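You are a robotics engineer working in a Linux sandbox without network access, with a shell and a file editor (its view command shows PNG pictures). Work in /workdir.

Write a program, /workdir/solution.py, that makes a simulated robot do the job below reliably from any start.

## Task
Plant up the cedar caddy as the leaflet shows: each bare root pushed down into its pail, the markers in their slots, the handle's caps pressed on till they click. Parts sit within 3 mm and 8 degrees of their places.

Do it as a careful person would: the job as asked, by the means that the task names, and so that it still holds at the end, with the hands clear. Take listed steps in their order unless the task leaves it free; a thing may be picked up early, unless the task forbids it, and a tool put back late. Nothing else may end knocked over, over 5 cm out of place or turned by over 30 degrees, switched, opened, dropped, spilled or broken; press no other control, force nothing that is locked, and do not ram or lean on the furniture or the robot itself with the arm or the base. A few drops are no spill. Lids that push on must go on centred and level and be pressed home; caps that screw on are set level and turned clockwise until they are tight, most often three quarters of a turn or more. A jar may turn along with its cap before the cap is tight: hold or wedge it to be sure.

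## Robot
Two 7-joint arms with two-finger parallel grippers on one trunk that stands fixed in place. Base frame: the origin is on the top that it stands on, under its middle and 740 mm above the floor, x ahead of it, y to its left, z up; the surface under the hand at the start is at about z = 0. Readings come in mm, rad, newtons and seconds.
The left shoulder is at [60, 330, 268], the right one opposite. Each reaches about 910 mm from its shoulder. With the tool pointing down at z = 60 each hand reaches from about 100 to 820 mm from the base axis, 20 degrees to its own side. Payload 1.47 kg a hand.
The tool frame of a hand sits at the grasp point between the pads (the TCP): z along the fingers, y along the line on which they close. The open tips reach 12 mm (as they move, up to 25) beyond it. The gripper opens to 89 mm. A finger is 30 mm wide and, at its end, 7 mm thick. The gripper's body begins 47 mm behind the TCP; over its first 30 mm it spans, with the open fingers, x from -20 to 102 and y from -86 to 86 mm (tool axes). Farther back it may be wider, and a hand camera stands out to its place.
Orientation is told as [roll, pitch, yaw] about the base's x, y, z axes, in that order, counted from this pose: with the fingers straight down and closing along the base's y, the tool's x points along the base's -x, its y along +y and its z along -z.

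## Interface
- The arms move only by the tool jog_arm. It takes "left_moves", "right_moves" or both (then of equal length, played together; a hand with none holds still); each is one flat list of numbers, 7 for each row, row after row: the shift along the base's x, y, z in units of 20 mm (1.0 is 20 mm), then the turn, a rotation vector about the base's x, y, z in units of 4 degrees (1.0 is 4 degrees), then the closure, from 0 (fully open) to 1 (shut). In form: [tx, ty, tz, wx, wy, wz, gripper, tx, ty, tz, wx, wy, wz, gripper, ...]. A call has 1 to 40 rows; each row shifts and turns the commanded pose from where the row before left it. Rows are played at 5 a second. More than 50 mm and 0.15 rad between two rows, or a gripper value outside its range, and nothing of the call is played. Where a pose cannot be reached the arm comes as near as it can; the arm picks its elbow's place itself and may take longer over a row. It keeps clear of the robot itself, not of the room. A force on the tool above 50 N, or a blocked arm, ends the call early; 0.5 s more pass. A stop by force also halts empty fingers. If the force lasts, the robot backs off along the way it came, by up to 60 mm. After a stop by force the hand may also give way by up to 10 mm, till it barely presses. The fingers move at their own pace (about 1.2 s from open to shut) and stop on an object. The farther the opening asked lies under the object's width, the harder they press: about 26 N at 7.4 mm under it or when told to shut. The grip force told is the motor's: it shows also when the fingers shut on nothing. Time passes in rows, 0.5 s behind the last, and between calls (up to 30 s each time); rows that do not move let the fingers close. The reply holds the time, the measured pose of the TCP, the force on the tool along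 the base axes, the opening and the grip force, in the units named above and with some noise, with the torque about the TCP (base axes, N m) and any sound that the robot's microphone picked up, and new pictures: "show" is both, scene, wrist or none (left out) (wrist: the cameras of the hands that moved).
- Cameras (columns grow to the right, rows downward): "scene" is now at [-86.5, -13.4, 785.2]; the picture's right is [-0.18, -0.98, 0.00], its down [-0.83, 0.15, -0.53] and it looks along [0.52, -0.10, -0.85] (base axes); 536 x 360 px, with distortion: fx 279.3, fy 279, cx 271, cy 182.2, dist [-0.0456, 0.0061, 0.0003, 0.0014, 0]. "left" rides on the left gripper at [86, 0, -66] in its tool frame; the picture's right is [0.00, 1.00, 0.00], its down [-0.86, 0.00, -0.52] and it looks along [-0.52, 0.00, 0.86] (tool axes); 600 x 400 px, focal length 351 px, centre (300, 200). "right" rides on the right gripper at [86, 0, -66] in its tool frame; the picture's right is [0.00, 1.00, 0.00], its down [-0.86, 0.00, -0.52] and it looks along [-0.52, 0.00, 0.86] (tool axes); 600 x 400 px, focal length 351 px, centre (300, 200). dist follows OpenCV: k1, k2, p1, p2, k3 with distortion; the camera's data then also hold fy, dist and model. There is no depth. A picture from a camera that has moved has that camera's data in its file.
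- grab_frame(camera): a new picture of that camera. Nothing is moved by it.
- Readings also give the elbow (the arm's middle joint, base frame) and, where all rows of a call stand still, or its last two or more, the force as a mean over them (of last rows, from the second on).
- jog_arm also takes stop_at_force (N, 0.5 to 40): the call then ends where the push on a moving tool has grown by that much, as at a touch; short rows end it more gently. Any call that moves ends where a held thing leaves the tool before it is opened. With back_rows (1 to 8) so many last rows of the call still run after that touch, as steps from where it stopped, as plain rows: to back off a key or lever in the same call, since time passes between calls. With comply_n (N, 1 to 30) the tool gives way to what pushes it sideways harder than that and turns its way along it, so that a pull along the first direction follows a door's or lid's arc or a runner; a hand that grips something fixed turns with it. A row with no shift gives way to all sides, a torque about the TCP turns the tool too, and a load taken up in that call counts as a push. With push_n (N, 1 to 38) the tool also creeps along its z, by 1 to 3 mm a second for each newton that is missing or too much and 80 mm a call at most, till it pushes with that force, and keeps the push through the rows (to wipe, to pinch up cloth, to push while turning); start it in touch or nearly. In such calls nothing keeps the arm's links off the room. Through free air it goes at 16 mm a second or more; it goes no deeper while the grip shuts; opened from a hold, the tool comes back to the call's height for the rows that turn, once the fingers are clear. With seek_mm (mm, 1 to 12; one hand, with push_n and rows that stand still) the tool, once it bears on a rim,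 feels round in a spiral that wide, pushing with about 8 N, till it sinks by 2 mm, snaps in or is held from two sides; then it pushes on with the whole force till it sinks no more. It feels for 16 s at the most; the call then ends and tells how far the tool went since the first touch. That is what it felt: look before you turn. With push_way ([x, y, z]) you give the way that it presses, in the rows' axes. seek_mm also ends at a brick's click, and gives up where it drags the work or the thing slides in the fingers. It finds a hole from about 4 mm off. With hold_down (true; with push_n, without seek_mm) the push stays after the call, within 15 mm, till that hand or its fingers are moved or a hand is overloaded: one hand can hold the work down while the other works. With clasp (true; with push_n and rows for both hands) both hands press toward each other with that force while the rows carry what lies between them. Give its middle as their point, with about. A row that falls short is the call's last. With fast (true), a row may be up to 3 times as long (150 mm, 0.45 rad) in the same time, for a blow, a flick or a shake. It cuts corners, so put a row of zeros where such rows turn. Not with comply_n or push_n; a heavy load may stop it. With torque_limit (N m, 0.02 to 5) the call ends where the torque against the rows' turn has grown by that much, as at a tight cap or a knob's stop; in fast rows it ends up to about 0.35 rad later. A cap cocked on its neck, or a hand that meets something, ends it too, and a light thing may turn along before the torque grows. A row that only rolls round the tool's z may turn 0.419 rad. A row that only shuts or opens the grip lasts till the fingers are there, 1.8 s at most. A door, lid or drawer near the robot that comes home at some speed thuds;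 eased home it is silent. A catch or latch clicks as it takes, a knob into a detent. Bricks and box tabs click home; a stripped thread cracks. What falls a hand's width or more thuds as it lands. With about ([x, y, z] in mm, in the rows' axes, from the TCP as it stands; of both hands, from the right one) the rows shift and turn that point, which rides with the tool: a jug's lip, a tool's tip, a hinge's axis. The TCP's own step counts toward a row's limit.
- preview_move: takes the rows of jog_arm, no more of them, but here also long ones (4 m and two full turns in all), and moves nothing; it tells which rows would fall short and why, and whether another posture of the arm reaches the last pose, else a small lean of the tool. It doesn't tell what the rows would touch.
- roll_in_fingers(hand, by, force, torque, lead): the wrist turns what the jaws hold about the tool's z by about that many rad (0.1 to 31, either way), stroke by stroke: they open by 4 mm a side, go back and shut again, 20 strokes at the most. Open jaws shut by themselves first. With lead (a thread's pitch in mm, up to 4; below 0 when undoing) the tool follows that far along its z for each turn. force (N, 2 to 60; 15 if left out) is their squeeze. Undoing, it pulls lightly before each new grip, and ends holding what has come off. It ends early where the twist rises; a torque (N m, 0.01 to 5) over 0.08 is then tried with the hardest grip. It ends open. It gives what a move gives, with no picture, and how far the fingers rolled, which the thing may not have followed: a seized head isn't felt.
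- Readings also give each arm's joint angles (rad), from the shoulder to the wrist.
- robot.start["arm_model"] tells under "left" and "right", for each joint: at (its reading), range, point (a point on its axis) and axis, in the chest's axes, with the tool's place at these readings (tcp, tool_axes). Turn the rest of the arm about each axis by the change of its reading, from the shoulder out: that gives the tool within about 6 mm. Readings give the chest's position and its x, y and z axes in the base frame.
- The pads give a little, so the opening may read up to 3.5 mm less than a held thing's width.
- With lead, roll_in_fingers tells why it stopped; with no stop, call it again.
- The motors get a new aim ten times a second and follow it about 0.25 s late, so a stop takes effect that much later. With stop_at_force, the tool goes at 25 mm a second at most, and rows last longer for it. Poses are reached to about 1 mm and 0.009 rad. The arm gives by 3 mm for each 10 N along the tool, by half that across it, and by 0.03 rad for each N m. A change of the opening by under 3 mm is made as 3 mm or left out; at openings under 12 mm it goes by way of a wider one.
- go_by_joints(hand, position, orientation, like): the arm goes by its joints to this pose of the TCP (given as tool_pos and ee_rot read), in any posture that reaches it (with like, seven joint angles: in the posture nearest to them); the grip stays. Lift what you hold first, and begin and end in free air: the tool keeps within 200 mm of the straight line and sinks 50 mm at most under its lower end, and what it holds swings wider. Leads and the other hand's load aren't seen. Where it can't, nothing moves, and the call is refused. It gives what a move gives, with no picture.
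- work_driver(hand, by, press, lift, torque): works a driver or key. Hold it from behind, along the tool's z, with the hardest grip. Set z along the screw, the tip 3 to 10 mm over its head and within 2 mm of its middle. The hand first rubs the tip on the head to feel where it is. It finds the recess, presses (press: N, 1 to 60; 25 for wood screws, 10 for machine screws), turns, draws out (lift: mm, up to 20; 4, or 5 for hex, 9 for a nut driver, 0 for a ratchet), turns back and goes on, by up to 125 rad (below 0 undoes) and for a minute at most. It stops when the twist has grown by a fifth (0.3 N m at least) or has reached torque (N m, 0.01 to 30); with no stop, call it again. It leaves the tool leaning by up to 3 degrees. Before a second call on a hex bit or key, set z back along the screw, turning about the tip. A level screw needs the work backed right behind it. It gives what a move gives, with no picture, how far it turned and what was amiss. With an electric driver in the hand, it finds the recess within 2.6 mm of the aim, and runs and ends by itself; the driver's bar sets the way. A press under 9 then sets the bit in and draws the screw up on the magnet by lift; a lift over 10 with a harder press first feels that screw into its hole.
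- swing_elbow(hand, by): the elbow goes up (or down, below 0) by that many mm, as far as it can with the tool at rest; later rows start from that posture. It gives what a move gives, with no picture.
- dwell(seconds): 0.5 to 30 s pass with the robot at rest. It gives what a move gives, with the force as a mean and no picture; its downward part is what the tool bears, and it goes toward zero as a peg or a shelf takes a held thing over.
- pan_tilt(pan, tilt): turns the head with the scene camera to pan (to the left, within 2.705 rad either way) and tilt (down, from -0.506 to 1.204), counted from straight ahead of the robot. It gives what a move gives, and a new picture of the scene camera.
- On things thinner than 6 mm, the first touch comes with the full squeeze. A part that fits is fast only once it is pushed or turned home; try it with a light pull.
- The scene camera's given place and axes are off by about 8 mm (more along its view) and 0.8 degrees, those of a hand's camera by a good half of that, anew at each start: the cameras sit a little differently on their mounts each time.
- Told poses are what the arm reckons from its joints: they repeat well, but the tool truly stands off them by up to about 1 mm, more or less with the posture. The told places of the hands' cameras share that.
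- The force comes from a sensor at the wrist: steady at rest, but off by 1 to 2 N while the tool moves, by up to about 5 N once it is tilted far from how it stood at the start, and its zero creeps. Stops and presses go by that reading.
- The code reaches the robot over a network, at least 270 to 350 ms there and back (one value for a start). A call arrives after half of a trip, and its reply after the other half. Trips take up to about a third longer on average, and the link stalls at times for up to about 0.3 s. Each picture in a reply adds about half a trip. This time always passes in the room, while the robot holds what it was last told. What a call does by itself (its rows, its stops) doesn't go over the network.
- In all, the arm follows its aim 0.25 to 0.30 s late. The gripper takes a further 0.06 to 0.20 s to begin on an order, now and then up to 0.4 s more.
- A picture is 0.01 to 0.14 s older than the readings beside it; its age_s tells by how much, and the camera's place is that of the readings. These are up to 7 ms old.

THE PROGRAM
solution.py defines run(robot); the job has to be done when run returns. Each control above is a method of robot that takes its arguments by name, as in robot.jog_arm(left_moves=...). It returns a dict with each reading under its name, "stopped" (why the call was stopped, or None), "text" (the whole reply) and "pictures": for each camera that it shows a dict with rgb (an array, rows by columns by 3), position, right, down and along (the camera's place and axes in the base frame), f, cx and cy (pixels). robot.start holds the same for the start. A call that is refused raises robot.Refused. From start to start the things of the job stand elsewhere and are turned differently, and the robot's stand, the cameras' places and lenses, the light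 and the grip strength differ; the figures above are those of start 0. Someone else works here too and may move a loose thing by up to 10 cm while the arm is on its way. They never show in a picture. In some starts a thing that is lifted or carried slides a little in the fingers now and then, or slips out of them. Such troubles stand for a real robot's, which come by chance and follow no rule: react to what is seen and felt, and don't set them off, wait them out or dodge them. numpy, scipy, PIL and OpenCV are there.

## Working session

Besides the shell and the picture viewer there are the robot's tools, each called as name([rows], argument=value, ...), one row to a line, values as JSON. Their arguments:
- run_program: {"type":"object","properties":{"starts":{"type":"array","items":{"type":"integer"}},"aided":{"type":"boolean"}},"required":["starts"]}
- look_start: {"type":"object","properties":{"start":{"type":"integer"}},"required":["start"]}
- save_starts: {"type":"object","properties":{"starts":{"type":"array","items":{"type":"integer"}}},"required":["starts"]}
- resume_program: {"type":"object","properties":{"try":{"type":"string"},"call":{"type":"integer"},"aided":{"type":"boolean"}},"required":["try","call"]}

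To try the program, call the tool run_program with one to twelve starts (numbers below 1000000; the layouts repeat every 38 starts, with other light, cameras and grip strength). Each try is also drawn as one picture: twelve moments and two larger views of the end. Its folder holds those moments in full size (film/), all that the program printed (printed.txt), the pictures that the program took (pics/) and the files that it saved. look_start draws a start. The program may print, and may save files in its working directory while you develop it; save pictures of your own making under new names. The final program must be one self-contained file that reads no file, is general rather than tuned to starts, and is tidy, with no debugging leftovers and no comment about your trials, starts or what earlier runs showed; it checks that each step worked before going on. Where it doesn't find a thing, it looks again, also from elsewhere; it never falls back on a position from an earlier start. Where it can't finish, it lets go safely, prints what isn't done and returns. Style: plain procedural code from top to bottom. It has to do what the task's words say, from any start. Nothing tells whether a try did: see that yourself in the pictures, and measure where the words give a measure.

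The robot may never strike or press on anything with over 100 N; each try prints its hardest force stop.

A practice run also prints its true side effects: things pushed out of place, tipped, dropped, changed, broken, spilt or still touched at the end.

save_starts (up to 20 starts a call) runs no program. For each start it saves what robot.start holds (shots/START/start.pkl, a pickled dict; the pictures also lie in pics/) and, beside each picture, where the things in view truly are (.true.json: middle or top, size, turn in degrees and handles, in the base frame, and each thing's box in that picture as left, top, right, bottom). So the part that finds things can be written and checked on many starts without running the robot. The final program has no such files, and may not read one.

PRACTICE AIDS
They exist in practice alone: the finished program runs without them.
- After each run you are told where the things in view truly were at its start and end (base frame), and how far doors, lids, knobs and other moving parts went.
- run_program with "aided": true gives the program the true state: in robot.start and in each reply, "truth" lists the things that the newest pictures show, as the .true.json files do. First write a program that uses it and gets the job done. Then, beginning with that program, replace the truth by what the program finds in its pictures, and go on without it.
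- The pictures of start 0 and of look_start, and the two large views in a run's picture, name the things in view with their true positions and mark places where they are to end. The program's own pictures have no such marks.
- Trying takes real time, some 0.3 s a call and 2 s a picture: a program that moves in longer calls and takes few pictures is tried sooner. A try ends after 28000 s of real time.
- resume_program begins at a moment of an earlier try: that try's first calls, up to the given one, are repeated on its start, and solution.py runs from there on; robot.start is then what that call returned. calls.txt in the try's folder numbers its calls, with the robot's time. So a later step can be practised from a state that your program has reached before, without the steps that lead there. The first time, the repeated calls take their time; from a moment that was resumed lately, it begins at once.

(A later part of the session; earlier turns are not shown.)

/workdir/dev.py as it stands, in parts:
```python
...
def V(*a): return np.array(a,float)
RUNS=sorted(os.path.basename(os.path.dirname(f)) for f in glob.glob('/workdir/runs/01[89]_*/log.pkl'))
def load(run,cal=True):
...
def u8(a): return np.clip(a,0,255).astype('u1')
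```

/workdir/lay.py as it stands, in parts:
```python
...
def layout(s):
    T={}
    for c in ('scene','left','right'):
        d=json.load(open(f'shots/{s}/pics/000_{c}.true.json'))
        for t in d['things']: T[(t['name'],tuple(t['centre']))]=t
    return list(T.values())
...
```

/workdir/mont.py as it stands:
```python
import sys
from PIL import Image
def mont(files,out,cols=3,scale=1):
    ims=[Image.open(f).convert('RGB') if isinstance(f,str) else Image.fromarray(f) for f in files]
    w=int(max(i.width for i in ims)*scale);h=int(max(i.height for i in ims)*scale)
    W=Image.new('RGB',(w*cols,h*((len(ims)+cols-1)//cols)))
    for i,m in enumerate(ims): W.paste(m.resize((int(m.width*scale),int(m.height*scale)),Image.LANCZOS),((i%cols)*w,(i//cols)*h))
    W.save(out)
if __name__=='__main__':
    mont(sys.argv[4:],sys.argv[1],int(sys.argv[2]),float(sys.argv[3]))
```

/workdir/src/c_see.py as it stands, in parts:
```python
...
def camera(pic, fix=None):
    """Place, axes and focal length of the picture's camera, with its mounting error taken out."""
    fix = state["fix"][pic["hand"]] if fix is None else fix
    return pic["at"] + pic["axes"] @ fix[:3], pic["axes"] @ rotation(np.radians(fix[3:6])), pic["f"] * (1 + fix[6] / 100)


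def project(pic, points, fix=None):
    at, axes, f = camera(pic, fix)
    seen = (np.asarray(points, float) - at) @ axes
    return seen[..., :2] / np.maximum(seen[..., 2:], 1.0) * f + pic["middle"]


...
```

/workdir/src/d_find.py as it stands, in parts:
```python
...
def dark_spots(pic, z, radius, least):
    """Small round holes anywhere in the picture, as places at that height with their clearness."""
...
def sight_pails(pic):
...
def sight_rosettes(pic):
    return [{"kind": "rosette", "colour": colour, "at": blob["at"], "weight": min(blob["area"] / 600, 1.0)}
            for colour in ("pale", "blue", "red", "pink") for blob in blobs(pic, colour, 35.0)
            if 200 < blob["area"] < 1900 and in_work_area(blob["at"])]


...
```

```bash
cd /workdir; cat src/a_head.py src/b_move.py src/c_see.py
```

```text
import cv2
import numpy as np
from scipy import ndimage
from scipy.optimize import least_squares
from scipy.spatial.transform import Rotation

HANDS = ("left", "right")
SHOULDER = {"left": np.array([60.0, 330.0]), "right": np.array([60.0, -330.0])}
UP = np.array([0.0, 0.0, 1.0])
FINGERS_DOWN = np.diag([-1.0, 1.0, -1.0])
CAMERA_AT = np.array([86.0, 0.0, -66.0])
CAMERA_ALONG = np.array([-0.5172, 0.0, 0.8559])
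OPEN = 89.0
SAFE_Z = 250.0

# The caddy's frame: x away from the robot, y to the left, origin on the table under its middle.
PLACES_Y = (102.0, 34.0, -34.0, -102.0)
PAIL_X, SLOT_X, DECK_Z, MAT_Z = 10.0, -40.0, 42.0, 8.0
STAND_HOLES = [(x, y, 36.0) for x in (-35.0, 55.0) for y in (-225.0, -310.0)]

state = {}


# ---------------------------------------------------------------- moving the arms

def unit(v):
    return np.asarray(v, float) / max(np.linalg.norm(v), 1e-9)


def rotation(vector):
    return Rotation.from_rotvec(vector).as_matrix()


def rotvec(R):
    return Rotation.from_matrix(R).as_rotvec()


def swing(a, b):
    """The shortest rotation that takes the direction a to the direction b."""
    a, b = unit(a), unit(b)
    return rotation(unit(np.cross(a, b)) * np.arctan2(np.linalg.norm(np.cross(a, b)), a @ b))


def facing(yaw, pitch=0.0, roll=0.0):
    """Tool axes for angles in degrees; a positive pitch lifts the camera's side of the hand."""
    return Rotation.from_euler("xyz", [roll, pitch, yaw], degrees=True).as_matrix() @ FINGERS_DOWN


def tip_reach(gap):
    """How far the fingertips stand beyond the TCP at this opening."""
    return np.sqrt(55.0 ** 2 - (35.465 - (OPEN - gap) / 2) ** 2) - 30.04


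def reading(hand, name):
    return np.array(state["reply"][hand + "_" + name], float)


def pose(hand):
    return reading(hand, "tool_pos"), facing(*np.degrees(reading(hand, "ee_rot"))[::-1])


def rows_for(hand, poses, step=48.0):
    p0, R0 = state["aim"][hand]
    rows = []
    for p, R in poses:
        turn = rotvec(R @ R0.T)
        n = int(np.ceil(max(np.linalg.norm(p - p0) / step, np.linalg.norm(turn) / 0.145, 0.01)))
        rows += [[*((p - p0) / n / 20), *(np.degrees(turn) / n / 4), state["closure"][hand]]] * n
        p0, R0 = p, R
    return rows


def play(hand, poses, step=48.0, still=0, **options):
    """Moves through the poses; False if the call was stopped on the way."""
    rows = rows_for(hand, poses, step) + [[0.0] * 6 + [state["closure"][hand]]] * still
    for i in range(0, len(rows), 40):
        moves = {hand + "_moves": [float(v) for row in rows[i:i + 40] for v in row]}
        state["reply"] = reply = state["robot"].jog_arm(**moves, **options)
        state["heard"] += str(reply.get("heard", ""))
        if reply["stopped"] or "push_n" in options:
            state["aim"][hand] = pose(hand)
        if reply["stopped"]:
            return False
    if poses and "push_n" not in options:
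        state["aim"][hand] = poses[-1]
    return True


def shift(hand, by, **options):
    p, R = state["aim"][hand]
    return play(hand, [(p + by, R)], **options)


def set_gap(hand, gap, still=2):
    state["closure"][hand] = float(np.clip(1 - gap / OPEN, 0, 1))
    play(hand, [], still=still)


def polar(hand, p, R):
    """A pose as bearing, radius and height from the shoulder, wrist turn and lean."""
    out = p[:2] - SHOULDER[hand]
    bearing = np.arctan2(out[1], out[0])
    lean = swing(-UP, R[:, 2])
    upright = lean.T @ R
    wrist = (np.arctan2(-upright[1, 0], -upright[0, 0]) - bearing) % (2 * np.pi)
    return np.array([bearing, np.linalg.norm(out), p[2], wrist, *(rotation(-bearing * UP) @ rotvec(lean))[:2]])


def unpolar(hand, q):
    p = np.array([*(SHOULDER[hand] + q[1] * np.array([np.cos(q[0]), np.sin(q[0])])), q[2]])
    return p, rotation(q[0] * UP) @ rotation([q[4], q[5], 0]) @ facing(np.degrees(q[3]))


def route(hand, p, R, height=SAFE_Z):
    """Up to a safe height, round the shoulder without winding the wrist past its stop, and down."""
    p0, R0 = state["aim"][hand]
    a, b = polar(hand, p0, R0), polar(hand, p, R)
    a[2], b[2] = max(a[2], height), max(b[2], height)
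    d = b - a
    length = np.linalg.norm([d[0] * max(a[1], b[1]), d[1], d[2]])
    n = int(np.ceil(max(length / 46, np.linalg.norm([d[0] + d[3], d[4], d[5]]) / 0.135, 1)))
    return [unpolar(hand, a + d * i / n) for i in range(n + 1)] + [(p, R)]


def travel(hand, p, R, height=SAFE_Z, still=1):
    state["aim"][hand] = pose(hand)
    return play(hand, route(hand, p, R, height), still=still)


def settle(hand, p, R, point=np.zeros(3), tolerance=0.35):
    """Comes down to a pose from above, again and again, till the tool's point is there despite the joints' play."""
    goal, aim = p + R @ point, p.copy()
    for _ in range(6):
        play(hand, [(aim + UP * up, R) for up in (20, 12, 6, 2, 0)], still=1)
        q, Q = pose(hand)
        error = goal - (q + Q @ point)
        if np.linalg.norm(error[:2]) < tolerance and abs(error[2]) < 1.2:
            break
        aim = aim + error
    return error


def begin(robot):
    state.update(robot=robot, reply=robot.start, heard="")
    state["aim"] = {hand: pose(hand) for hand in HANDS}
    state["closure"] = {hand: float(np.clip(1 - reading(hand, "finger_gap") / 88.7, 0, 1)) for hand in HANDS}


# ---------------------------------------------------------------- pictures

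def prepare(hand, taken, gap):
    """A picture with its camera's data, and a mask of what the fingers leave free."""
    axes = Rotation.from_matrix(np.array([taken["right"], taken["down"], taken["along"]]).T).as_matrix()
    rgb = taken["rgb"].astype(np.float32)
    free = np.ones(rgb.shape[:2], np.uint8)
    middle = np.array([taken["cx"], taken["cy"]]) - 0.5
    in_tool = np.array([[0, 1, 0], [-CAMERA_ALONG[2], 0, CAMERA_ALONG[0]], CAMERA_ALONG])
    for side in (-1, 1):
        corners = np.array([[x, side * (gap / 2 + y), z] for x in (-18, 18)
                            for y, z in ((-3, tip_reach(gap) + 3), (12, tip_reach(gap) + 3), (-3, -35), (30, -35))])
        seen = (corners - CAMERA_AT) @ in_tool.T
        cv2.fillConvexPoly(free, cv2.convexHull((seen[:, :2] / seen[:, 2:] * taken["f"] + middle).astype(np.int32)), 0)
    return {"hand": hand, "rgb": rgb, "free": free, "at": np.array(taken["position"], float), "axes": axes,
            "f": taken["f"], "middle": middle}


def camera(pic, fix=None):
    """Place, axes and focal length of the picture's camera, with its mounting error taken out."""
    fix = state["fix"][pic["hand"]] if fix is None else fix
    return pic["at"] + pic["axes"] @ fix[:3], pic["axes"] @ rotation(np.radians(fix[3:6])), pic["f"] * (1 + fix[6] / 100)


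def project(pic, points, fix=None):
    at, axes, f = camera(pic, fix)
    seen = (np.asarray(points, float) - at) @ axes
    return seen[..., :2] / np.maximum(seen[..., 2:], 1.0) * f + pic["middle"]


def rays(pic, pixels):
    at, axes, f = camera(pic)
    flat = (np.asarray(pixels, float) - pic["middle"]) / f
    way = np.concatenate([flat, np.ones(flat.shape[:-1] + (1,))], -1) @ axes.T
    return at, way / np.linalg.norm(way, axis=-1, keepdims=True)


def at_height(pic, pixels, z):
    at, way = rays(pic, pixels)
    return at + way * (z - at[2]) / np.minimum(way[..., 2:], -0.01)


def sample(image, pixels, border=cv2.BORDER_REPLICATE):
    flat = np.asarray(pixels, np.float32).reshape(-1, pixels.shape[-2], 2)
    values = cv2.remap(image, flat, None, cv2.INTER_LINEAR, borderMode=border)
    return values.reshape(pixels.shape[:-1] + image.shape[2:])


def visible(pic, points):
    return sample(pic["free"], project(pic, np.atleast_2d(points)), cv2.BORDER_CONSTANT) > 0


def plane_grid(centre, half, step, axes=np.eye(3)):
    """Points of a square patch round the centre; rows run along the first axis, columns along the second."""
    ticks = np.arange(-round(half / step), round(half / step) + 1) * step
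    return centre + ticks[:, None, None] * axes[:, 0] + ticks[None, :, None] * axes[:, 1]


def triangulate(pics, pixels):
    """The point nearest to the rays through these pixels, and by how far they miss it."""
    lines = [rays(pic, pixel) for pic, pixel in zip(pics, pixels)]
    across = [np.eye(3) - np.outer(way, way) for _, way in lines]
    point = np.linalg.lstsq(sum(across), sum(a @ at for a, (at, _) in zip(across, lines)), rcond=None)[0]
    return point, max(np.linalg.norm(a @ (point - at)) for a, (at, _) in zip(across, lines))


def outflow(patch, step, blur=0.4, softness=0.08):
    """Summed over a shape, this tells how much of its outline is an edge that is darker inside."""
    smooth = ndimage.gaussian_filter(patch, blur / step)
    slope = np.array(np.gradient(smooth, step)) / (ndimage.gaussian_filter(patch, 5 * blur / step) + 8)
    slope /= np.hypot(np.hypot(*slope), softness)
    return ((np.gradient(slope[0], step, axis=0) + np.gradient(slope[1], step, axis=1)) * step ** 2).astype(np.float32)


def stencil(shape, step):
    """A disc (radius,) or an oblong (half length, half width), weighted by the length of its outline."""
    x, y, _ = np.abs(plane_grid(np.zeros(3), max(shape) + step, step)).transpose(2, 0, 1)
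    if len(shape) == 1:
        inside, outline = shape[0] - np.hypot(x, y), 2 * np.pi * shape[0]
    else:
        inside, outline = np.minimum(shape[0] - x, shape[1] - y), 4 * sum(shape)
    return (np.clip(inside / step + 0.5, 0, 1) / outline).astype(np.float32)


def locate(pic, centre, shape, reach, axes=np.eye(3), darker=1):
    """Finds a flat shape near where it is expected; gives its place in its own plane and how clear it is."""
    step = 0.25 if max(shape) + reach < 20 else 0.5
    grid = plane_grid(centre, max(shape) + reach + 2, step, axes)
    patch = sample(pic["rgb"], project(pic, grid)) @ np.float32([0.5, 0.35, 0.15])
    flow = darker * outflow(patch, step, softness=0.2) * visible(pic, grid)
    score = cv2.filter2D(flow, -1, stencil(shape, step), borderType=cv2.BORDER_CONSTANT)
    score[np.linalg.norm(grid - centre, axis=2) > reach] = -1
    best = np.unravel_index(score.argmax(), score.shape)
    weight = np.maximum(score - 0.9 * score[best], 0) * (np.linalg.norm(grid - grid[best], axis=2) < 1.5) + 1e-12
    place = np.tensordot(weight, grid, 2) / weight.sum()
    around = plane_grid(place, max(shape) + 1, max(shape) + 1, axes)
    return place, float(score[best]) * visible(pic, around).all()


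# ---------------------------------------------------------------- the caddy

def caddy_axes(frame=None):
    return rotation((state["caddy"] if frame is None else frame)[2] * UP)


def on_caddy(points, frame=None):
    frame = state["caddy"] if frame is None else frame
    return np.asarray(points, float) @ caddy_axes(frame).T + [frame[0], frame[1], 0.0]


def search_caddy(pic):
    """The row of four round holes with its slots: gives x, y and turn of the caddy, or None."""
    step, best = 1.5, (0.3, None)
    centre = at_height(pic, pic["middle"], DECK_Z)
    grid = plane_grid(centre, 420, step)
    flow = outflow(sample(pic["rgb"], project(pic, grid))[..., 0], step, 1.2, 0.04) * visible(pic, grid)
    holes = cv2.filter2D(flow, -1, stencil((24.5,), step))
    slots = ndimage.maximum_filter(cv2.filter2D(flow, -1, stencil((2.0, 6.0), step)), 3)
    for turn in np.radians(np.arange(-30, 30.1, 1.5)):
        total = 0
        for score, x in ((holes, PAIL_X), (slots, SLOT_X)):
            spots = np.round(on_caddy([[x, y, 0] for y in PLACES_Y], (0, 0, turn)) / step).astype(int)
            total = total + np.sort([np.roll(score, -spot[:2], (0, 1)) for spot in spots], 0)[:3].mean(0) / 2
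        if total.max() > best[0]:
            best = total.max(), np.array([*grid[np.unravel_index(total.argmax(), total.shape)][:2], turn])
    state["clear"] = best[0]
    return best[1]


def landmarks(pics, reach, holes=True):
    """The slots and open holes that the pictures show, as (picture, place on the caddy, pixel)."""
    marks = [((SLOT_X, y, DECK_Z), (2.0, 6.0)) for y in PLACES_Y] + [(hole, (5.0,)) for hole in STAND_HOLES]
    marks += [((PAIL_X, y, DECK_Z), (24.5,)) for y in PLACES_Y if holes]
    found = []
    for pic in pics:
        for place, shape in marks:
            if visible(pic, on_caddy(place)).all():
                point, score = locate(pic, on_caddy(place), shape, reach, caddy_axes())
                if score > 0.6:
                    found.append((pic, np.array(place), project(pic, point), score))
    return found


def calibrate(hand, pics):
    """Fits the caddy's place and the camera's mounting error to views from several sides."""
    spread = np.array([4, 4, 4, 0.5, 0.5, 0.5, 0.5])
    for reach in (10, 4, 3):
        found = landmarks(pics, reach)
        if len(found) < 20:
            return False

        def misses(x):
            return np.concatenate([project(pic, on_caddy(place, x[:3]), x[3:]) - pixel for pic, place, pixel, _ in found]
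                                  + [0.3 * x[3:] / spread])

        fit = least_squares(misses, np.r_[state["caddy"], state["fix"][hand]], loss="soft_l1", f_scale=0.4)
        state["caddy"], state["fix"][hand] = fit.x[:3], fit.x[3:]
    state["dbg"] = found, fit.fun[:-7].reshape(-1, 2)
    return np.median(np.abs(fit.fun)) < 0.7
```

```bash
cd /workdir; cat src/d_find.py dev.py t_find.py src/x_dev.py src/x_collect.py
```

```text
# ---------------------------------------------------------------- finding the loose parts

# Hue (degrees, from and to) and least strength of a colour, measured against the grey of the board.
HUES = {"pale": (-122, -91, 0.24), "blue": (148, 195, 0.12), "red": (-24, 9, 0.42), "pink": (9, 55, 0.17),
        "cap": (-172, -122, 0.13), "soil": (-37, -10, 0.15), "collar": (-105, -62, 0.3)}
RIM_TINTS = {"green": (-0.10, -0.20), "yellow": (0.14, -0.52), "white": (0.07, 0.0), "blue": (-0.20, 0.22)}


def tint(rgb):
    return np.log((rgb[..., [0, 2]] + 4) / (rgb[..., [1]] + 4))


def learn_grey(hand, pics):
    points = on_caddy([[x, y, MAT_Z] for x in (-85, -75, 75, 85, 140) for y in range(-140, 100, 8)])
    seen = [sample(pic["rgb"], project(pic, points))[visible(pic, points)] for pic in pics]
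    state["grey"][hand] = np.median(tint(np.concatenate(seen)), 0)


def tints(pic):
    if "tint" not in pic:
        pic["tint"] = (tint(cv2.GaussianBlur(pic["rgb"], (0, 0), 0.8)) - state["grey"][pic["hand"]]).astype(np.float32)
    return pic["tint"]


def coloured(pic, name):
    start, end, least = HUES[name]
    a, b = tints(pic).transpose(2, 0, 1)
    return (((np.degrees(np.arctan2(b, a)) - start) % 360 < end - start) & (np.hypot(a, b) > least) & (pic["free"] > 0)).astype(np.float32)


def caddy_local(point):
    return (np.asarray(point, float) - on_caddy(np.zeros(3))) @ caddy_axes()


def in_work_area(point):
    """On the table near the board, and not a print on the leaflet."""
    x, y, _ = caddy_local(point)
    return point[0] > -10 and x < (176 if abs(y) < 215 else 300) and abs(y) < 640


def blobs(pic, name, z):
    """Patches of one colour: place at that height, area in square mm, pixel, and whether it is seen whole."""
    mask = cv2.morphologyEx(coloured(pic, name), cv2.MORPH_OPEN, np.ones((3, 3)))
    labels, count = ndimage.label(ndimage.binary_fill_holes(cv2.morphologyEx(mask, cv2.MORPH_CLOSE, np.ones((3, 3)))))
    inner = cv2.erode(pic["free"], np.ones((5, 5)), borderValue=0)
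    at, axes, f = camera(pic)
    found = []
    for label in np.flatnonzero(np.bincount(labels.ravel())[1:] > 30) + 1:
        rows, columns = np.nonzero(labels == label)
        pixel = np.array([columns.mean(), rows.mean()])
        point = at_height(pic, pixel, z)
        depth = (point - at) @ axes[:, 2]
        area = len(rows) * (depth / f) ** 2 * depth / np.linalg.norm(point - at)
        found.append({"at": point, "area": area, "pixel": pixel, "whole": inner[rows, columns].all(), "mask": labels == label})
    return found


def ring(radius, axes=np.eye(3), count=48):
    angles = np.arange(count) * 2 * np.pi / count
    return radius * (np.cos(angles)[:, None] * axes[:, 0] + np.sin(angles)[:, None] * axes[:, 1])


def dark_spots(pic, z, radius, least):
    """Small round holes anywhere in the picture, as places at that height with their clearness."""
    grid = plane_grid(at_height(pic, pic["middle"], z), 400, 1.0)
    pixels = project(pic, grid)
    flow = outflow(sample(pic["rgb"], pixels).mean(2), 1.0, 0.8, 0.05) * visible(pic, grid)
    score = cv2.filter2D(flow, -1, stencil((radius,), 1.0))
    peaks = (score > least) & (score == ndimage.maximum_filter(score, 9))
    return [(point, value) for point, value in zip(grid[peaks], score[peaks]) if in_work_area(point)]


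def rim_colour(pic, hole):
    """The nearest of the pails' colours to the brightest circle round a soil hole."""
    points = np.stack([hole + 6 * UP + ring(radius) for radius in np.arange(22, 31, 0.5)], 1)
    pixels = project(pic, points)
    best = (sample(pic["rgb"], pixels)[..., 1:].sum(2) * (1 - sample(coloured(pic, "soil"), pixels))).argmax(1)
    seen = visible(pic, points)[np.arange(len(best)), best]
    if seen.sum() < 12:
        return None
    values = sample(tints(pic), pixels)[np.arange(len(best)), best][seen]
    wood = np.linalg.norm(values - (0.22, -0.21), axis=1) < 0.12
    names = list(RIM_TINTS)
    votes = np.linalg.norm(values[:, None] - np.array([RIM_TINTS[name] for name in names]), axis=2).argmin(1)
    tally = np.bincount(votes[~wood], minlength=4) * np.array([1, 1, 0.6, 1])
    return names[tally.argmax()] if tally.max() > 6 else None


def sight_pails(pic):
    soil, found = coloured(pic, "soil"), []
    for hole, clear in dark_spots(pic, 52.0, 4.2, 0.35):
        around = hole + np.concatenate([ring(radius, count=16) for radius in (9, 13, 17)])
        share = sample(soil, project(pic, around)).mean()
        middle = sample(pic["rgb"], project(pic, hole + ring(1.5, count=6))).mean()
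        if share > 0.55 and middle < 0.7 * sample(pic["rgb"], project(pic, around)).mean():
            colour = rim_colour(pic, hole)
            if colour:
                found.append({"kind": "pail", "colour": colour, "at": hole, "weight": clear * share})
    return found


def sight_rosettes(pic):
    return [{"kind": "rosette", "colour": colour, "at": blob["at"], "weight": min(blob["area"] / 600, 1.0)}
            for colour in ("pale", "blue", "red", "pink") for blob in blobs(pic, colour, 35.0)
            if 200 < blob["area"] < 1900 and in_work_area(blob["at"])]


def sight_caps(pic):
    return [{"kind": "cap", "colour": "cap", "at": blob["at"], "weight": min(blob["area"] / 350, 1.0)}
            for blob in blobs(pic, "cap", 15.0) if 130 < blob["area"] < 750 and in_work_area(blob["at"])]


def gather(pics, sight):
    """Merges what several pictures show into one list, the surest first."""
    groups = []
    for pic in pics:
        for seen in sight(pic):
            slant = np.linalg.norm(unit(seen["at"] - pic["at"])[:2])
            seen["weight"] *= 1.2 - slant
            near = [group for group in groups if group[0]["colour"] == seen["colour"]
                    and np.linalg.norm(group[0]["at"] - seen["at"]) < (20 if seen["kind"] == "cap" else 35)]
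            if near:
                near[0].append(seen)
            else:
                groups.append([seen])
    merged = [dict(group[0], weight=sum(seen["weight"] for seen in group),
                   at=np.average([seen["at"] for seen in group], 0, [seen["weight"] ** 2 for seen in group])) for group in groups]
    return sorted(merged, key=lambda thing: -thing["weight"])


def sight_bar(pics):
    """Two holes 300 mm apart with a pale batten between them."""
    holes = [(point, clear, pic) for pic in pics for point, clear in dark_spots(pic, 22.0, 4.5, 0.4)]
    best = (0.3, None)
    for i, (a, clear_a, pic_a) in enumerate(holes):
        for b, clear_b, pic_b in holes[:i]:
            if abs(np.linalg.norm(a - b) - 300) < 22:
                score = min(clear_a, clear_b, batten(pic_a, a, b), batten(pic_b, b, a)) + 0.2 * (clear_a + clear_b)
                if score > best[0] and min(batten(pic_a, a, b), batten(pic_b, b, a)) > 0.25:
                    best = score, {"kind": "bar", "colour": "bar", "at": (a + b) / 2, "ends": np.array([a, b]), "weight": score}
    return best[1]


def batten(pic, hole, toward):
    """How clearly a pale strip as wide as the bar runs from a hole toward a point."""
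    way = unit(toward - hole)
    side = np.cross(UP, way)
    points = hole + np.arange(10, 130, 3.0)[:, None, None] * way + np.arange(-20, 20.1, 1.0)[:, None] * side
    seen = visible(pic, points).all(1)
    if seen.sum() < 8:
        return 0.0
    pixels = project(pic, points[seen])
    a, b = sample(tints(pic), pixels)[:, 16:25].mean(1).T
    wooden = np.mean((b < -0.01) & (a > -0.08) & (a < 0.3))
    light = np.log(sample(pic["rgb"], pixels).mean(2) + 4)
    steps = np.tanh((light[:, 3:] - light[:, :-3]) / 0.15).mean(0)
    return wooden * min(steps[3:13].max(), -steps[-13:-3].min()) * np.exp(-np.abs(light[:, 16:25].std(1)).mean() / 0.15)
import glob,pickle,time,os,sys
from mont import mont
SRC=''.join(open(f).read() for f in sorted(glob.glob('/workdir/src/[a-w]_*.py')))
exec(compile(SRC,'lib','exec'))
np.set_printoptions(precision=2,suppress=True,linewidth=170)
def V(*a): return np.array(a,float)
RUNS=sorted(os.path.basename(os.path.dirname(f)) for f in glob.glob('/workdir/runs/01[89]_*/log.pkl'))
def load(run,cal=True):
    L=pickle.load(open(f'/workdir/runs/{run}/log.pkl','rb')); P=[]
    for p in L['pics']:
        q=prepare(p['hand'],p,p['gap']); q['tag']=p['tag']; q['tool']=p['tool']; P.append(q)
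    state['fix']={h:np.zeros(7) for h in HANDS}; state['grey']={}
    if cal: state.update(pickle.load(open(f'/workdir/runs/{run}/cal.pkl','rb')))
    if cal:
        for h in HANDS: learn_grey(h,[p for p in P if p['hand']==h and p['tag']=='calib'])
    return P,L['things']
def u8(a): return np.clip(a,0,255).astype('u1')
from dev import *
for run in RUNS:
    P,T=load(run); t0=time.time(); S=[p for p in P if p['tag'] in('survey','overview')]; out=[]
    F=gather(S,sight_pails)+gather(S,sight_rosettes)+gather(S,sight_caps); b=sight_bar(S); F+=[b] if b else []
    used=set()
    for t in T:
        n=t['name']; k=[k for k in('pail','rosette','wooden cap','handle bar') if k in n]
        if not k: continue
        m=[i for i,f in enumerate(F) if f['kind'] in n.split() and f['colour'] in n and np.linalg.norm(f['at'][:2]-t['centre'][:2])<28]
        used|=set(m[:1])
        if not m: out.append(f'MISS {n} {t["centre"]}')
        elif F[m[0]]['weight']<.5: out.append(f'weak {n} {F[m[0]]["weight"]:.2f}')
    out+=[f"false {f['colour']} {f['kind']} {caddy_local(f['at'])[:2].round()} {f['weight']:.1f}" for i,f in enumerate(F) if i not in used]
    print(run[4:],f'{time.time()-t0:.1f}s','; '.join(out))

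import pickle
np.set_printoptions(precision=2,suppress=True,linewidth=170)
def show(h,tag=''):
    r=state['reply']
    print(tag,r['time'],h,r[h+'_tool_pos'],np.degrees(r[h+'_ee_rot']),'F',r[h+'_ft_force'],'T',r[h+'_ft_torque'],'gap',r[h+'_finger_gap'],r[h+'_finger_force'],r.get('heard',''),(r['stopped'] or '')[:60])
def snap(h,name):
    r=state['robot'].grab_frame(camera=h); r['state']={k:v for k,v in state['reply'].items() if k not in('pictures','arm_model')}
    pickle.dump(r,open(f"snap_{name}.pkl",'wb')); return r
def truth(r,name):
    T=r['truth']; T=T['things'] if isinstance(T,dict) else T
    return [t for t in T if name in t['name']]
def tell(r,name):
    for t in truth(r,name): print('   TRUE',t['name'],t['centre'],'yaw',t['yaw'],'tilt',t['tilt'])
def V(*a): return np.array(a,float)
LOG=[]
def shot(h,tag):
    r=state['robot'].grab_frame(camera=h); p=dict(r['pictures'][h]); T=r['truth']; T=T['things'] if isinstance(T,dict) else T
    p.update(hand=h,tag=tag,truth=T,tool=pose(h),gap=float(reading(h,'finger_gap'))); LOG.append(p)
    for t in T:
        if not any(t['name']==u['name'] and np.linalg.norm(np.subtract(t['centre'],u['centre']))<15 for u in ALL): ALL.append(t)
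ALL=[]
def view_pose(h,target,wrist,pitch,height,along=0.,across=0.):
    out=target[:2]-SHOULDER[h]; yaw=np.degrees(np.arctan2(out[1],out[0]))+wrist
    R=facing(yaw,pitch); F=facing(yaw); H=height-target[2]
    return target+H*(UP+along*F[:,0]+across*F[:,1])-R@CAMERA_AT,R
def go(h,p,R,tag):
    ok=travel(h,p,R,height=200,still=2); e=np.linalg.norm(pose(h)[0]-p)
    if e>3 or not ok: print('SHORT',h,tag,p,round(e,1),state['reply']['stopped'])
    shot(h,tag)
def at(h,cam,yaw,pitch,tag):
    R=facing(yaw,pitch); go(h,np.array(cam,float)-R@CAMERA_AT,R,tag)
PARK={'left':(V(230,600,330),facing(238)),'right':(V(230,-600,330),facing(122))}
def run(robot):
    begin(robot); t0=__import__('time').time()
    travel('left',*PARK['left']); set_gap('left',89,0); set_gap('right',89,0)
    at('right',(400,-60,480),200,25,'overview')
    O=V(*[t for t in ALL if t['name']=='cedar caddy'][0]['centre'][:2],0)
    for h in ('right','left'):
        for w,pi,H,al,ac in ((180,22,400,.15,0),(270,22,310,.15,0),(320,10,330,.35,.1),(90,22,310,.15,0),(40,10,330,.35,-.1)):
            go(h,*view_pose(h,O+UP*42,w,pi,H,al,ac),'calib')
        if h=='right':
            at(h,O+V(80,-330,390),180,25,'survey'); at(h,(400,-420,390),180,0,'survey'); at(h,(330,-100,390),210,10,'survey')
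        else:
            at(h,O+V(80,290,390),180,25,'survey'); at(h,(400,-130,390),150,0,'survey'); at(h,(380,100,390),160,5,'survey')
        for t in list(ALL):
            P=V(*t['centre']); n=t['name']; r=np.linalg.norm(P[:2]-SHOULDER['right'])
            if 'rosette' in n: k='right'
            elif 'pail' in n: k='left'
            elif n=='wooden cap' or n=='handle bar': k='right' if P[1]<0 else 'left'
            else: continue
            if k!=h: continue
            a0=max(.05,(320-np.linalg.norm(P[:2]-SHOULDER[h]))/290)
            for al,ac in ((a0,.42),(a0,-.42),(a0+.35,0)):
                go(h,*view_pose(h,P,180,min(18,26-np.degrees(np.arctan(a0))),305,al,ac),('close',n,t['centre']))
        if h=='right':
            for y in (-150,150): go(h,*view_pose(h,O+V(10,y,159),230,10,300,.1,0),('peg',y))
        if h=='left':
            for y in (135,275):
                go(h,*view_pose(h,O+V(110,y,60),180+0,18,300,-.2,0),('marker',y))
        travel(h,*PARK[h])
    pickle.dump(dict(pics=LOG,things=ALL),open('log.pkl','wb')); print(len(LOG),'pics',round(__import__('time').time()-t0))
    print([(t['centre'],t['tilt']) for t in ALL if t['name']=='wooden cap'])
```

```bash
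cd /workdir; cat > t_prof.py <<'E'
from dev import *
t0=time.time(); P,T=load(RUNS[0]); print('load',time.time()-t0)
S=[p for p in P if p['tag'] in('survey','overview')]
for p in S[:3]:
    t0=time.time(); d=dark_spots(p,22.,4.5,.4); print(len(d),time.time()-t0, np.sort([x[1] for x in d])[::-1][:20])
    t0=time.time(); d=sight_pails(p); print('pails',len(d),time.time()-t0)
    t0=time.time(); d=sight_rosettes(p); print('ros',len(d),time.time()-t0)
E
timeout 120 python t_prof.py
```

```text
load 0.07181310653686523
271 0.18038535118103027 [0.97 0.97 0.96 0.96 0.96 0.95 0.95 0.93 0.72 0.71 0.7  0.7  0.69 0.68 0.68 0.68 0.68 0.67 0.67 0.66]
pails 8 0.21650028228759766
ros 2 0.045386314392089844
95 0.1336066722869873 [0.97 0.97 0.97 0.79 0.75 0.72 0.7  0.68 0.67 0.66 0.65 0.64 0.62 0.61 0.6  0.6  0.6  0.58 0.57 0.56]
pails 0 0.12752914428710938
ros 4 0.04609084129333496
116 0.12255311012268066 [0.97 0.97 0.85 0.81 0.81 0.78 0.77 0.73 0.72 0.67 0.67 0.66 0.65 0.63 0.62 0.58 0.57 0.56 0.56 0.56]
pails 0 0.13234877586364746
ros 2 0.0427396297454834
```

```bash
cd /workdir; sed -i 's/dark_spots(pic, 22.0, 4.5, 0.4)/dark_spots(pic, 22.0, 4.5, 0.75)/' src/d_find.py; timeout 500 python -u t_find.py
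```

```text
start2 2.9s weak small green pail 0.38; false yellow pail [ 12. 117.] 1.4; false yellow pail [   8. -118.] 0.7; false green pail [-130.  583.] 0.4; false white pail [-82. 560.] 0.3; false green pail [-100.  582.] 0.1; false white pail [-129.  558.] 0.1; false pale rosette [-25. 408.] 0.2; false cap cap [-44. 395.] 0.6; false cap cap [-130.  611.] 0.3
start32 2.6s false yellow pail [ 14. 118.] 0.9; false white pail [ 32. 100.] 0.4; false white pail [-70. 607.] 0.3; false white pail [32. 32.] 0.3; false yellow pail [  12. -116.] 0.2; false white pail [-96. 569.] 0.1; false pale rosette [ 32. 408.] 0.2; false cap cap [ 44. 365.] 0.8
start8 2.8s false yellow pail [-3. 94.] 3.2; false yellow pail [  1. -26.] 3.2; false yellow pail [10. 50.] 1.9; false yellow pail [27. 94.] 1.6; false green pail [-64. 221.] 1.6; false yellow pail [ 17. -57.] 1.1; false white pail [-37. -34.] 1.0; false yellow pail [ 7. 16.] 0.8; false white pail [32. 37.] 0.8; false yellow pail [  2. -96.] 0.7; false white pail [ -39. -101.] 0.5; false white pail [ 10. 614.] 0.3; false white pail [-77. 614.] 0.3; false white pail [-54. 232.] 0.2; false pale rosette [114. 282.] 0.7; false pale rosette [150. 243.] 0.3; false cap cap [147. 269.] 0.3; false cap cap [125. 312.] 0.2
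start10 2.6s false yellow pail [32. 36.] 1.5; false yellow pail [30. 94.] 1.3; false yellow pail [ 26. -20.] 0.8; false yellow pail [   5. -124.] 0.7; false white pail [ 27. 198.] 0.3; false green pail [-128.  576.] 0.3; false yellow pail [ 28. -88.] 0.3; false white pail [ -33. -138.] 0.2; false white pail [  53. -315.] 0.2; false white pail [-74. 575.] 0.2; false white pail [-31. 316.] 0.2; false green pail [-102.  577.] 0.2; false white pail [-135.  557.] 0.1; false pale rosette [  4. 447.] 0.6; false pale rosette [114. 287.] 0.3; false cap cap [ 12. 402.] 0.4; false cap cap [ 39. 461.] 0.3
start22 2.8s false yellow pail [ 13. 117.] 1.3; false yellow pail [   5. -115.] 0.7; false white pail [31. 97.] 0.6; false green pail [-128.  575.] 0.3; false green pail [-96. 575.] 0.1; false pale rosette [-33. 308.] 0.5; false cap cap [-17. 319.] 2.1; false cap cap [-37. 371.] 1.4; false cap cap [-60. 338.] 0.8; false cap cap [-134.  609.] 0.3
start24 3.1s false yellow pail [ 13. 117.] 1.8; false white pail [ 31. 100.] 1.2; false white pail [31. 35.] 1.0; false yellow pail [  10. -119.] 0.5; false green pail [-128.  581.] 0.3; false white pail [-79. 559.] 0.3; false white pail [-62. 390.] 0.2; false green pail [-98. 582.] 0.1; false pale rosette [-58. 377.] 0.4; false cap cap [-39. 382.] 2.1
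start25 2.5s false yellow pail [ -2. 117.] 0.9; false white pail [  9. 597.] 0.5; false white pail [-84. 608.] 0.5; false white pail [ 35. 308.] 0.4; false white pail [-31. 570.] 0.3; false white pail [-73. 316.] 0.2; false white pail [-375.  -64.] 0.1; false pale rosette [ 28. 303.] 0.5; false cap cap [  6. 325.] 2.4; false cap cap [ 20. 370.] 1.3; false cap cap [ 19. 334.] 1.1
start26 2.8s false yellow pail [ 12. 117.] 1.7; false yellow pail [   8. -118.] 1.2; false yellow pail [ 32. 106.] 0.8; false green pail [-50. 572.] 0.3; false white pail [-40. 556.] 0.1; false pale rosette [113. 274.] 0.4; false pale rosette [ 52. 374.] 0.2; false cap cap [ 34. 376.] 1.2
start29 2.6s false yellow pail [   3. -109.] 1.6; false yellow pail [ 28. 109.] 1.0; false yellow pail [ 20. -80.] 0.5; false white pail [32. 38.] 0.4; false white pail [ 32. -25.] 0.4; false yellow pail [ 12. -51.] 0.3; false green pail [-99. 582.] 0.2; false white pail [-83. 560.] 0.1; false green pail [-138.  582.] 0.1; false pale rosette [114. 281.] 0.7; false cap cap [ 15. 349.] 0.8; false cap cap [-19. 377.] 0.5; false cap cap [-142.  614.] 0.3; false cap cap [ 41. 390.] 0.3
start3 2.5s weak small green pail 0.38; false white pail [-58. 574.] 1.1; false yellow pail [   6. -119.] 0.5; false green pail [-125.  587.] 0.4; false white pail [-112.  558.] 0.2; false green pail [-99. 587.] 0.2; false pale rosette [-55. 392.] 1.9; false pale rosette [116. 286.] 0.3
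start35 2.6s false yellow pail [ 12. 119.] 1.0; false yellow pail [   3. -118.] 0.9; false green pail [-129.  577.] 0.3; false white pail [-373.  384.] 0.2; false green pail [-102.  578.] 0.2; false white pail [-85. 557.] 0.1; false pale rosette [147. 248.] 0.5; false cap cap [-137.  605.] 0.2
start37 2.2s false yellow pail [31. 99.] 0.3; false white pail [-72. 380.] 0.2; false white pail [-370. -586.] 0.2; false white pail [-370.  -17.] 0.2; false white pail [-368.   26.] 0.1; false white pail [-369.   86.] 0.1; false pale rosette [  16. -482.] 2.0; false cap cap [-14. 373.] 0.7
start7 2.6s false yellow pail [ 16. 124.] 2.4; false white pail [ 32. 101.] 1.3; false yellow pail [   6. -116.] 0.9; false yellow pail [26. 51.] 0.5; false white pail [31. 35.] 0.4; false green pail [-129.  610.] 0.4; false white pail [-100.  575.] 0.4; false yellow pail [ 21. -59.] 0.3; false white pail [-76. 574.] 0.2; false white pail [-78. 610.] 0.2; false green pail [-101.  611.] 0.2; false white pail [-369.  312.] 0.1; false pale rosette [ 75. 399.] 1.7; false pale rosette [114. 286.] 0.4; false cap cap [ 63. 404.] 2.1; false cap cap [ 82. 460.] 1.2
```

```bash
cd /workdir; cat lay.py | head -30; cat > t_rng.py <<'E'
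from lay import layout
import numpy as np
np.set_printoptions(precision=0,suppress=True,linewidth=170)
R={}
for s in range(38):
    T=layout(s); O=np.array([t for t in T if t['name']=='cedar caddy'][0]['centre'],float); O[2]=0
    for t in T:
        for k in ('pail','rosette','wooden cap','handle bar','marker'):
            if k in t['name'] and 'rack' not in t['name'] and 'stand' not in t['name'] and 'rest' not in t['name']: R.setdefault(k,[]).append([*t['centre'],*(np.array(t['centre'])-O)[:2],t['tilt'],s])
for k,v in R.items():
    v=np.array(v); print(k,len(v),v.min(0),v.max(0))
import cv2
im=np.full((1300,800,3),255,'u1'); C={'pail':(0,0,255),'rosette':(0,160,0),'wooden cap':(255,0,0),'handle bar':(0,0,0),'marker':(0,200,200)}
for k,v in R.items():
    for r in v: cv2.circle(im,(int(r[3]+450),int(650-r[4])),4,C[k],-1 if r[5]<8 else 1)
cv2.rectangle(im,(450-165,250),(450+165,1050),(128,128,128)); cv2.imwrite('pics/rng.png',cv2.resize(cv2.rotate(im,cv2.ROTATE_90_COUNTERCLOCKWISE),None,fx=.8,fy=.8,interpolation=cv2.INTER_AREA))
E
python t_rng.py | tail -5; python - <<'E'
import pickle,glob,collections
for f in sorted(glob.glob('/workdir/runs/01[89]_*/log.pkl')):
    T=pickle.load(open(f,'rb'))['things']; c=collections.Counter(t['name'] for t in T); print(f[14:27],{k:v for k,v in c.items() if v>1})
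E
```

```text
import json,numpy as np
def layout(s):
    T={}
    for c in ('scene','left','right'):
        d=json.load(open(f'shots/{s}/pics/000_{c}.true.json'))
        for t in d['things']: T[(t['name'],tuple(t['centre']))]=t
    return list(T.values())
if __name__=='__main__':
    for s in range(38):
        L=layout(s); O=[t for t in L if t['name']=='cedar caddy']
        mk=[t for t in L if t['name']=='yellow marker']
        O=np.array(O[0]['centre'][:2]) if O else np.array(mk[0]['centre'][:2])-[110,135]
        f=lambda t:f"{t['name'].replace('small ','').replace('bare-root ','').replace('wooden ','').replace('handle ','')[:3]}({int(t['centre'][0])},{int(t['centre'][1])},{int(t['centre'][2])})"+(f"T{t['tilt']}" if t['tilt'] else '')
        ly=[t for t in L if 'rosette' in t['name'] and t['tilt']>5]
        print(s,O.astype(int),'ly:',*[f(t) for t in ly],'|',*[f(t)+f"y{int(t['yaw'])}" for t in L if 'bar' in t['name'].split()],*[f(t) for t in L if 'cap' in t['name'].split()])
018_start2/lo {'wooden cap': 2}
018_start32/l {'wooden cap': 2}
018_start8/lo {'wooden cap': 2}
019_start10/l {'wooden cap': 2}
019_start22/l {'wooden cap': 2}
019_start24/l {'wooden cap': 2}
019_start25/l {'wooden cap': 2}
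019_start26/l {'wooden cap': 2}
019_start29/l {'wooden cap': 2}
019_start3/lo {'wooden cap': 2}
019_start35/l {'wooden cap': 2}
019_start37/l {'wooden cap': 2}
019_start7/lo {'wooden cap': 2}Traceback (most recent call last):
  File "/workdir/t_rng.py", line 6, in <module>
    T=layout(s); O=np.array([t for t in T if t['name']=='cedar caddy'][0]['centre'],float); O[2]=0
                            ~~~~~~~~~~~~~~~~~~~~~~~~~~~~~~~~~~~~~~~~~~^^^
IndexError: list index out of range
```

View /workdir/pics/rng.png

```text
The path /workdir/pics/rng.png does not exist. Please provide a valid path.
```

```bash
cd /workdir; sed -i "s/O=np.array(\[t for t in T if t\['name'\]=='cedar caddy'\]\[0\]\['centre'\],float); O\[2\]=0/O=([np.array(t['centre'],float) for t in T if t['name']=='cedar caddy']+[np.array(t['centre'],float)-[110,135,0] for t in T if t['name']=='yellow marker'])[0]; O[2]=0/" t_rng.py; python t_rng.py | tail -5
```

```text
pail 152 [ 250. -235.   29.  -85.  -46.    0.    0.] [549. 481.  33. 184. 419.  22.  37.]
marker 152 [425. -55.  40. 110. 135.   0.   0.] [475. 455.  40. 110. 345.   0.  37.]
handle bar 38 [ 134. -389.    7. -218. -249.    0.    0.] [ 265.   45.   25. -100.  187.   23.   37.]
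rosette 147 [ 281. -603.    9.  -70. -448.    0.    0.] [ 554. -132.   39.  189.  -42.   82.   37.]
wooden cap 60 [  53. -468.   11. -298. -378.    0.    0.] [278.  84.  19. -86. 108. 122.  37.]
```

View /workdir/pics/rng.png

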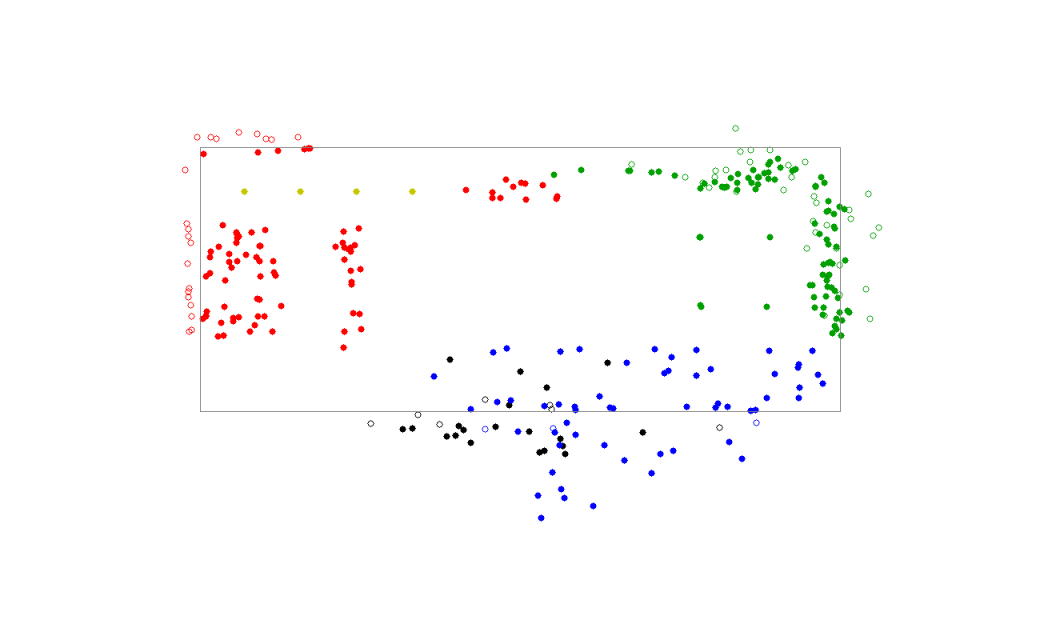

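```bash
cd /workdir; cat > t_crop2.py <<'E'
from dev import *
def crop(p,c,half=55,size=220):
    px=project(p,V(*c)); at,ax,f=camera(p); d=(V(*c)-at)@ax[:,2]; s=size/(2*half*f/d)
    M=np.array([[s,0,size/2-s*px[0]],[0,s,size/2-s*px[1]]]); return cv2.warpAffine(u8(p['rgb']),M,(size,size),flags=cv2.INTER_CUBIC),M
def sheet(ims,out,cols):
    ims=list(ims)+[np.zeros_like(ims[0])]*(-len(ims)%cols)
    cv2.imwrite(out,np.vstack([np.hstack(ims[i:i+cols]) for i in range(0,len(ims),cols)])[...,::-1])
def closes(P,key):
    G={}
    for p in P:
        if p['tag'][0]=='close' and key in p['tag'][1]: G.setdefault((p['tag'][1],tuple(p['tag'][2])),[]).append(p)
    return G
if __name__=='__main__':
    ims=[]
    for run in RUNS[0:12:4]:
        P,T=load(run)
        for (n,c),ps in closes(P,'pail').items(): ims+=[crop(p,c,48,200)[0] for p in ps[1:]]
    sheet(ims,'pics/a.png',8)
E
python t_crop2.py
```

```text
(no output)
```

View /workdir/pics/a.png

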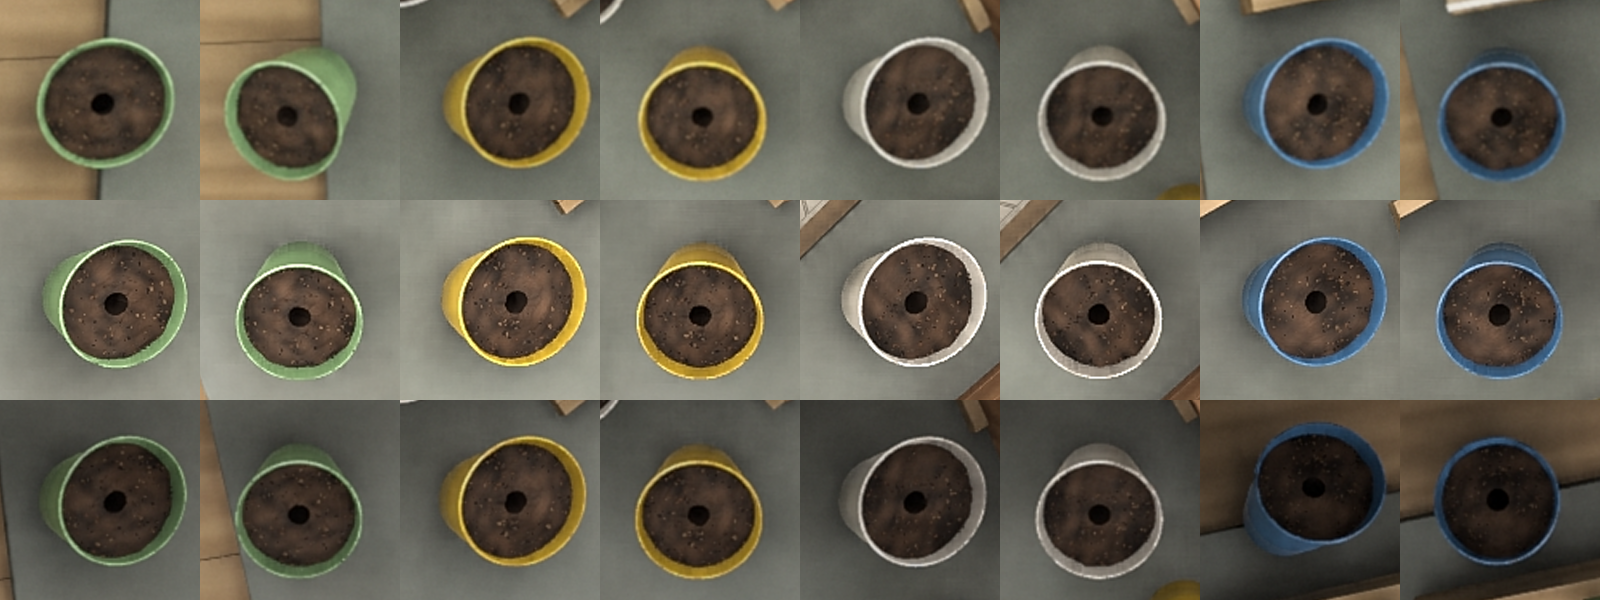

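```bash
cd /workdir; cat > t_crop3.py <<'E'
from t_crop2 import *
ims=[]
for run in RUNS:
    P,T=load(run)
    for (n,c),ps in closes(P,'wooden cap').items():
        t=[t for t in T if tuple(t['centre'])==c][0]
        if t['tilt']>3 or run in RUNS[2:5]:
            for p in ps:
                im=crop(p,c,24,170)[0]; cv2.putText(im,f"{run[9:]} T{t['tilt']} z{c[2]}",(2,12),0,.45,(255,255,0)); ims.append(im)
sheet(ims,'pics/a.png',9)
E
python t_crop3.py
```

```text
(no output)
```

View /workdir/pics/a.png

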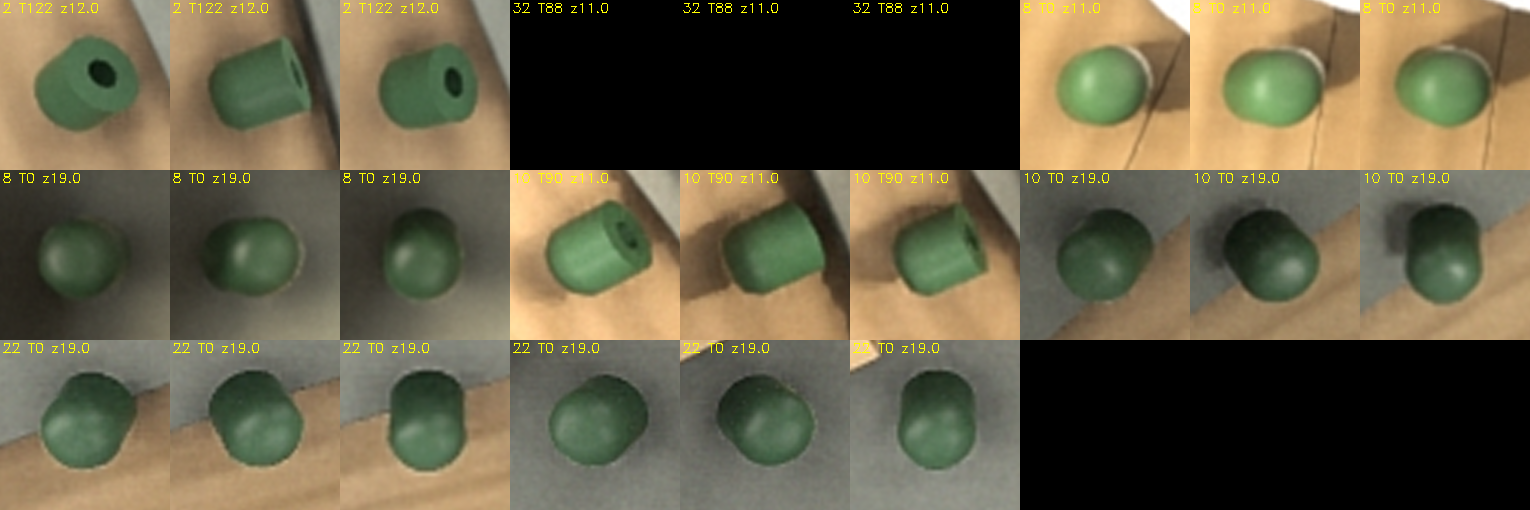

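```bash
cd /workdir; cat > t_crop3.py <<'E'
from t_crop2 import *
ims=[]; up=[]
for run in RUNS:
    P,T=load(run)
    for (n,c),ps in closes(P,'rosette').items():
        t=[t for t in T if tuple(t['centre'])==c][0]
        for p in ps:
            im=crop(p,c,36,170)[0]; cv2.putText(im,f"{run[9:]} T{t['tilt']} z{c[2]}",(2,12),0,.45,(255,255,0)); (ims if t['tilt']>3 else up).append(im)
print(len(ims),len(up))
sheet(ims[:45]+up[:9]+up[30:39],'pics/a.png',9)
E
python t_crop3.py
```

```text
42 114
```

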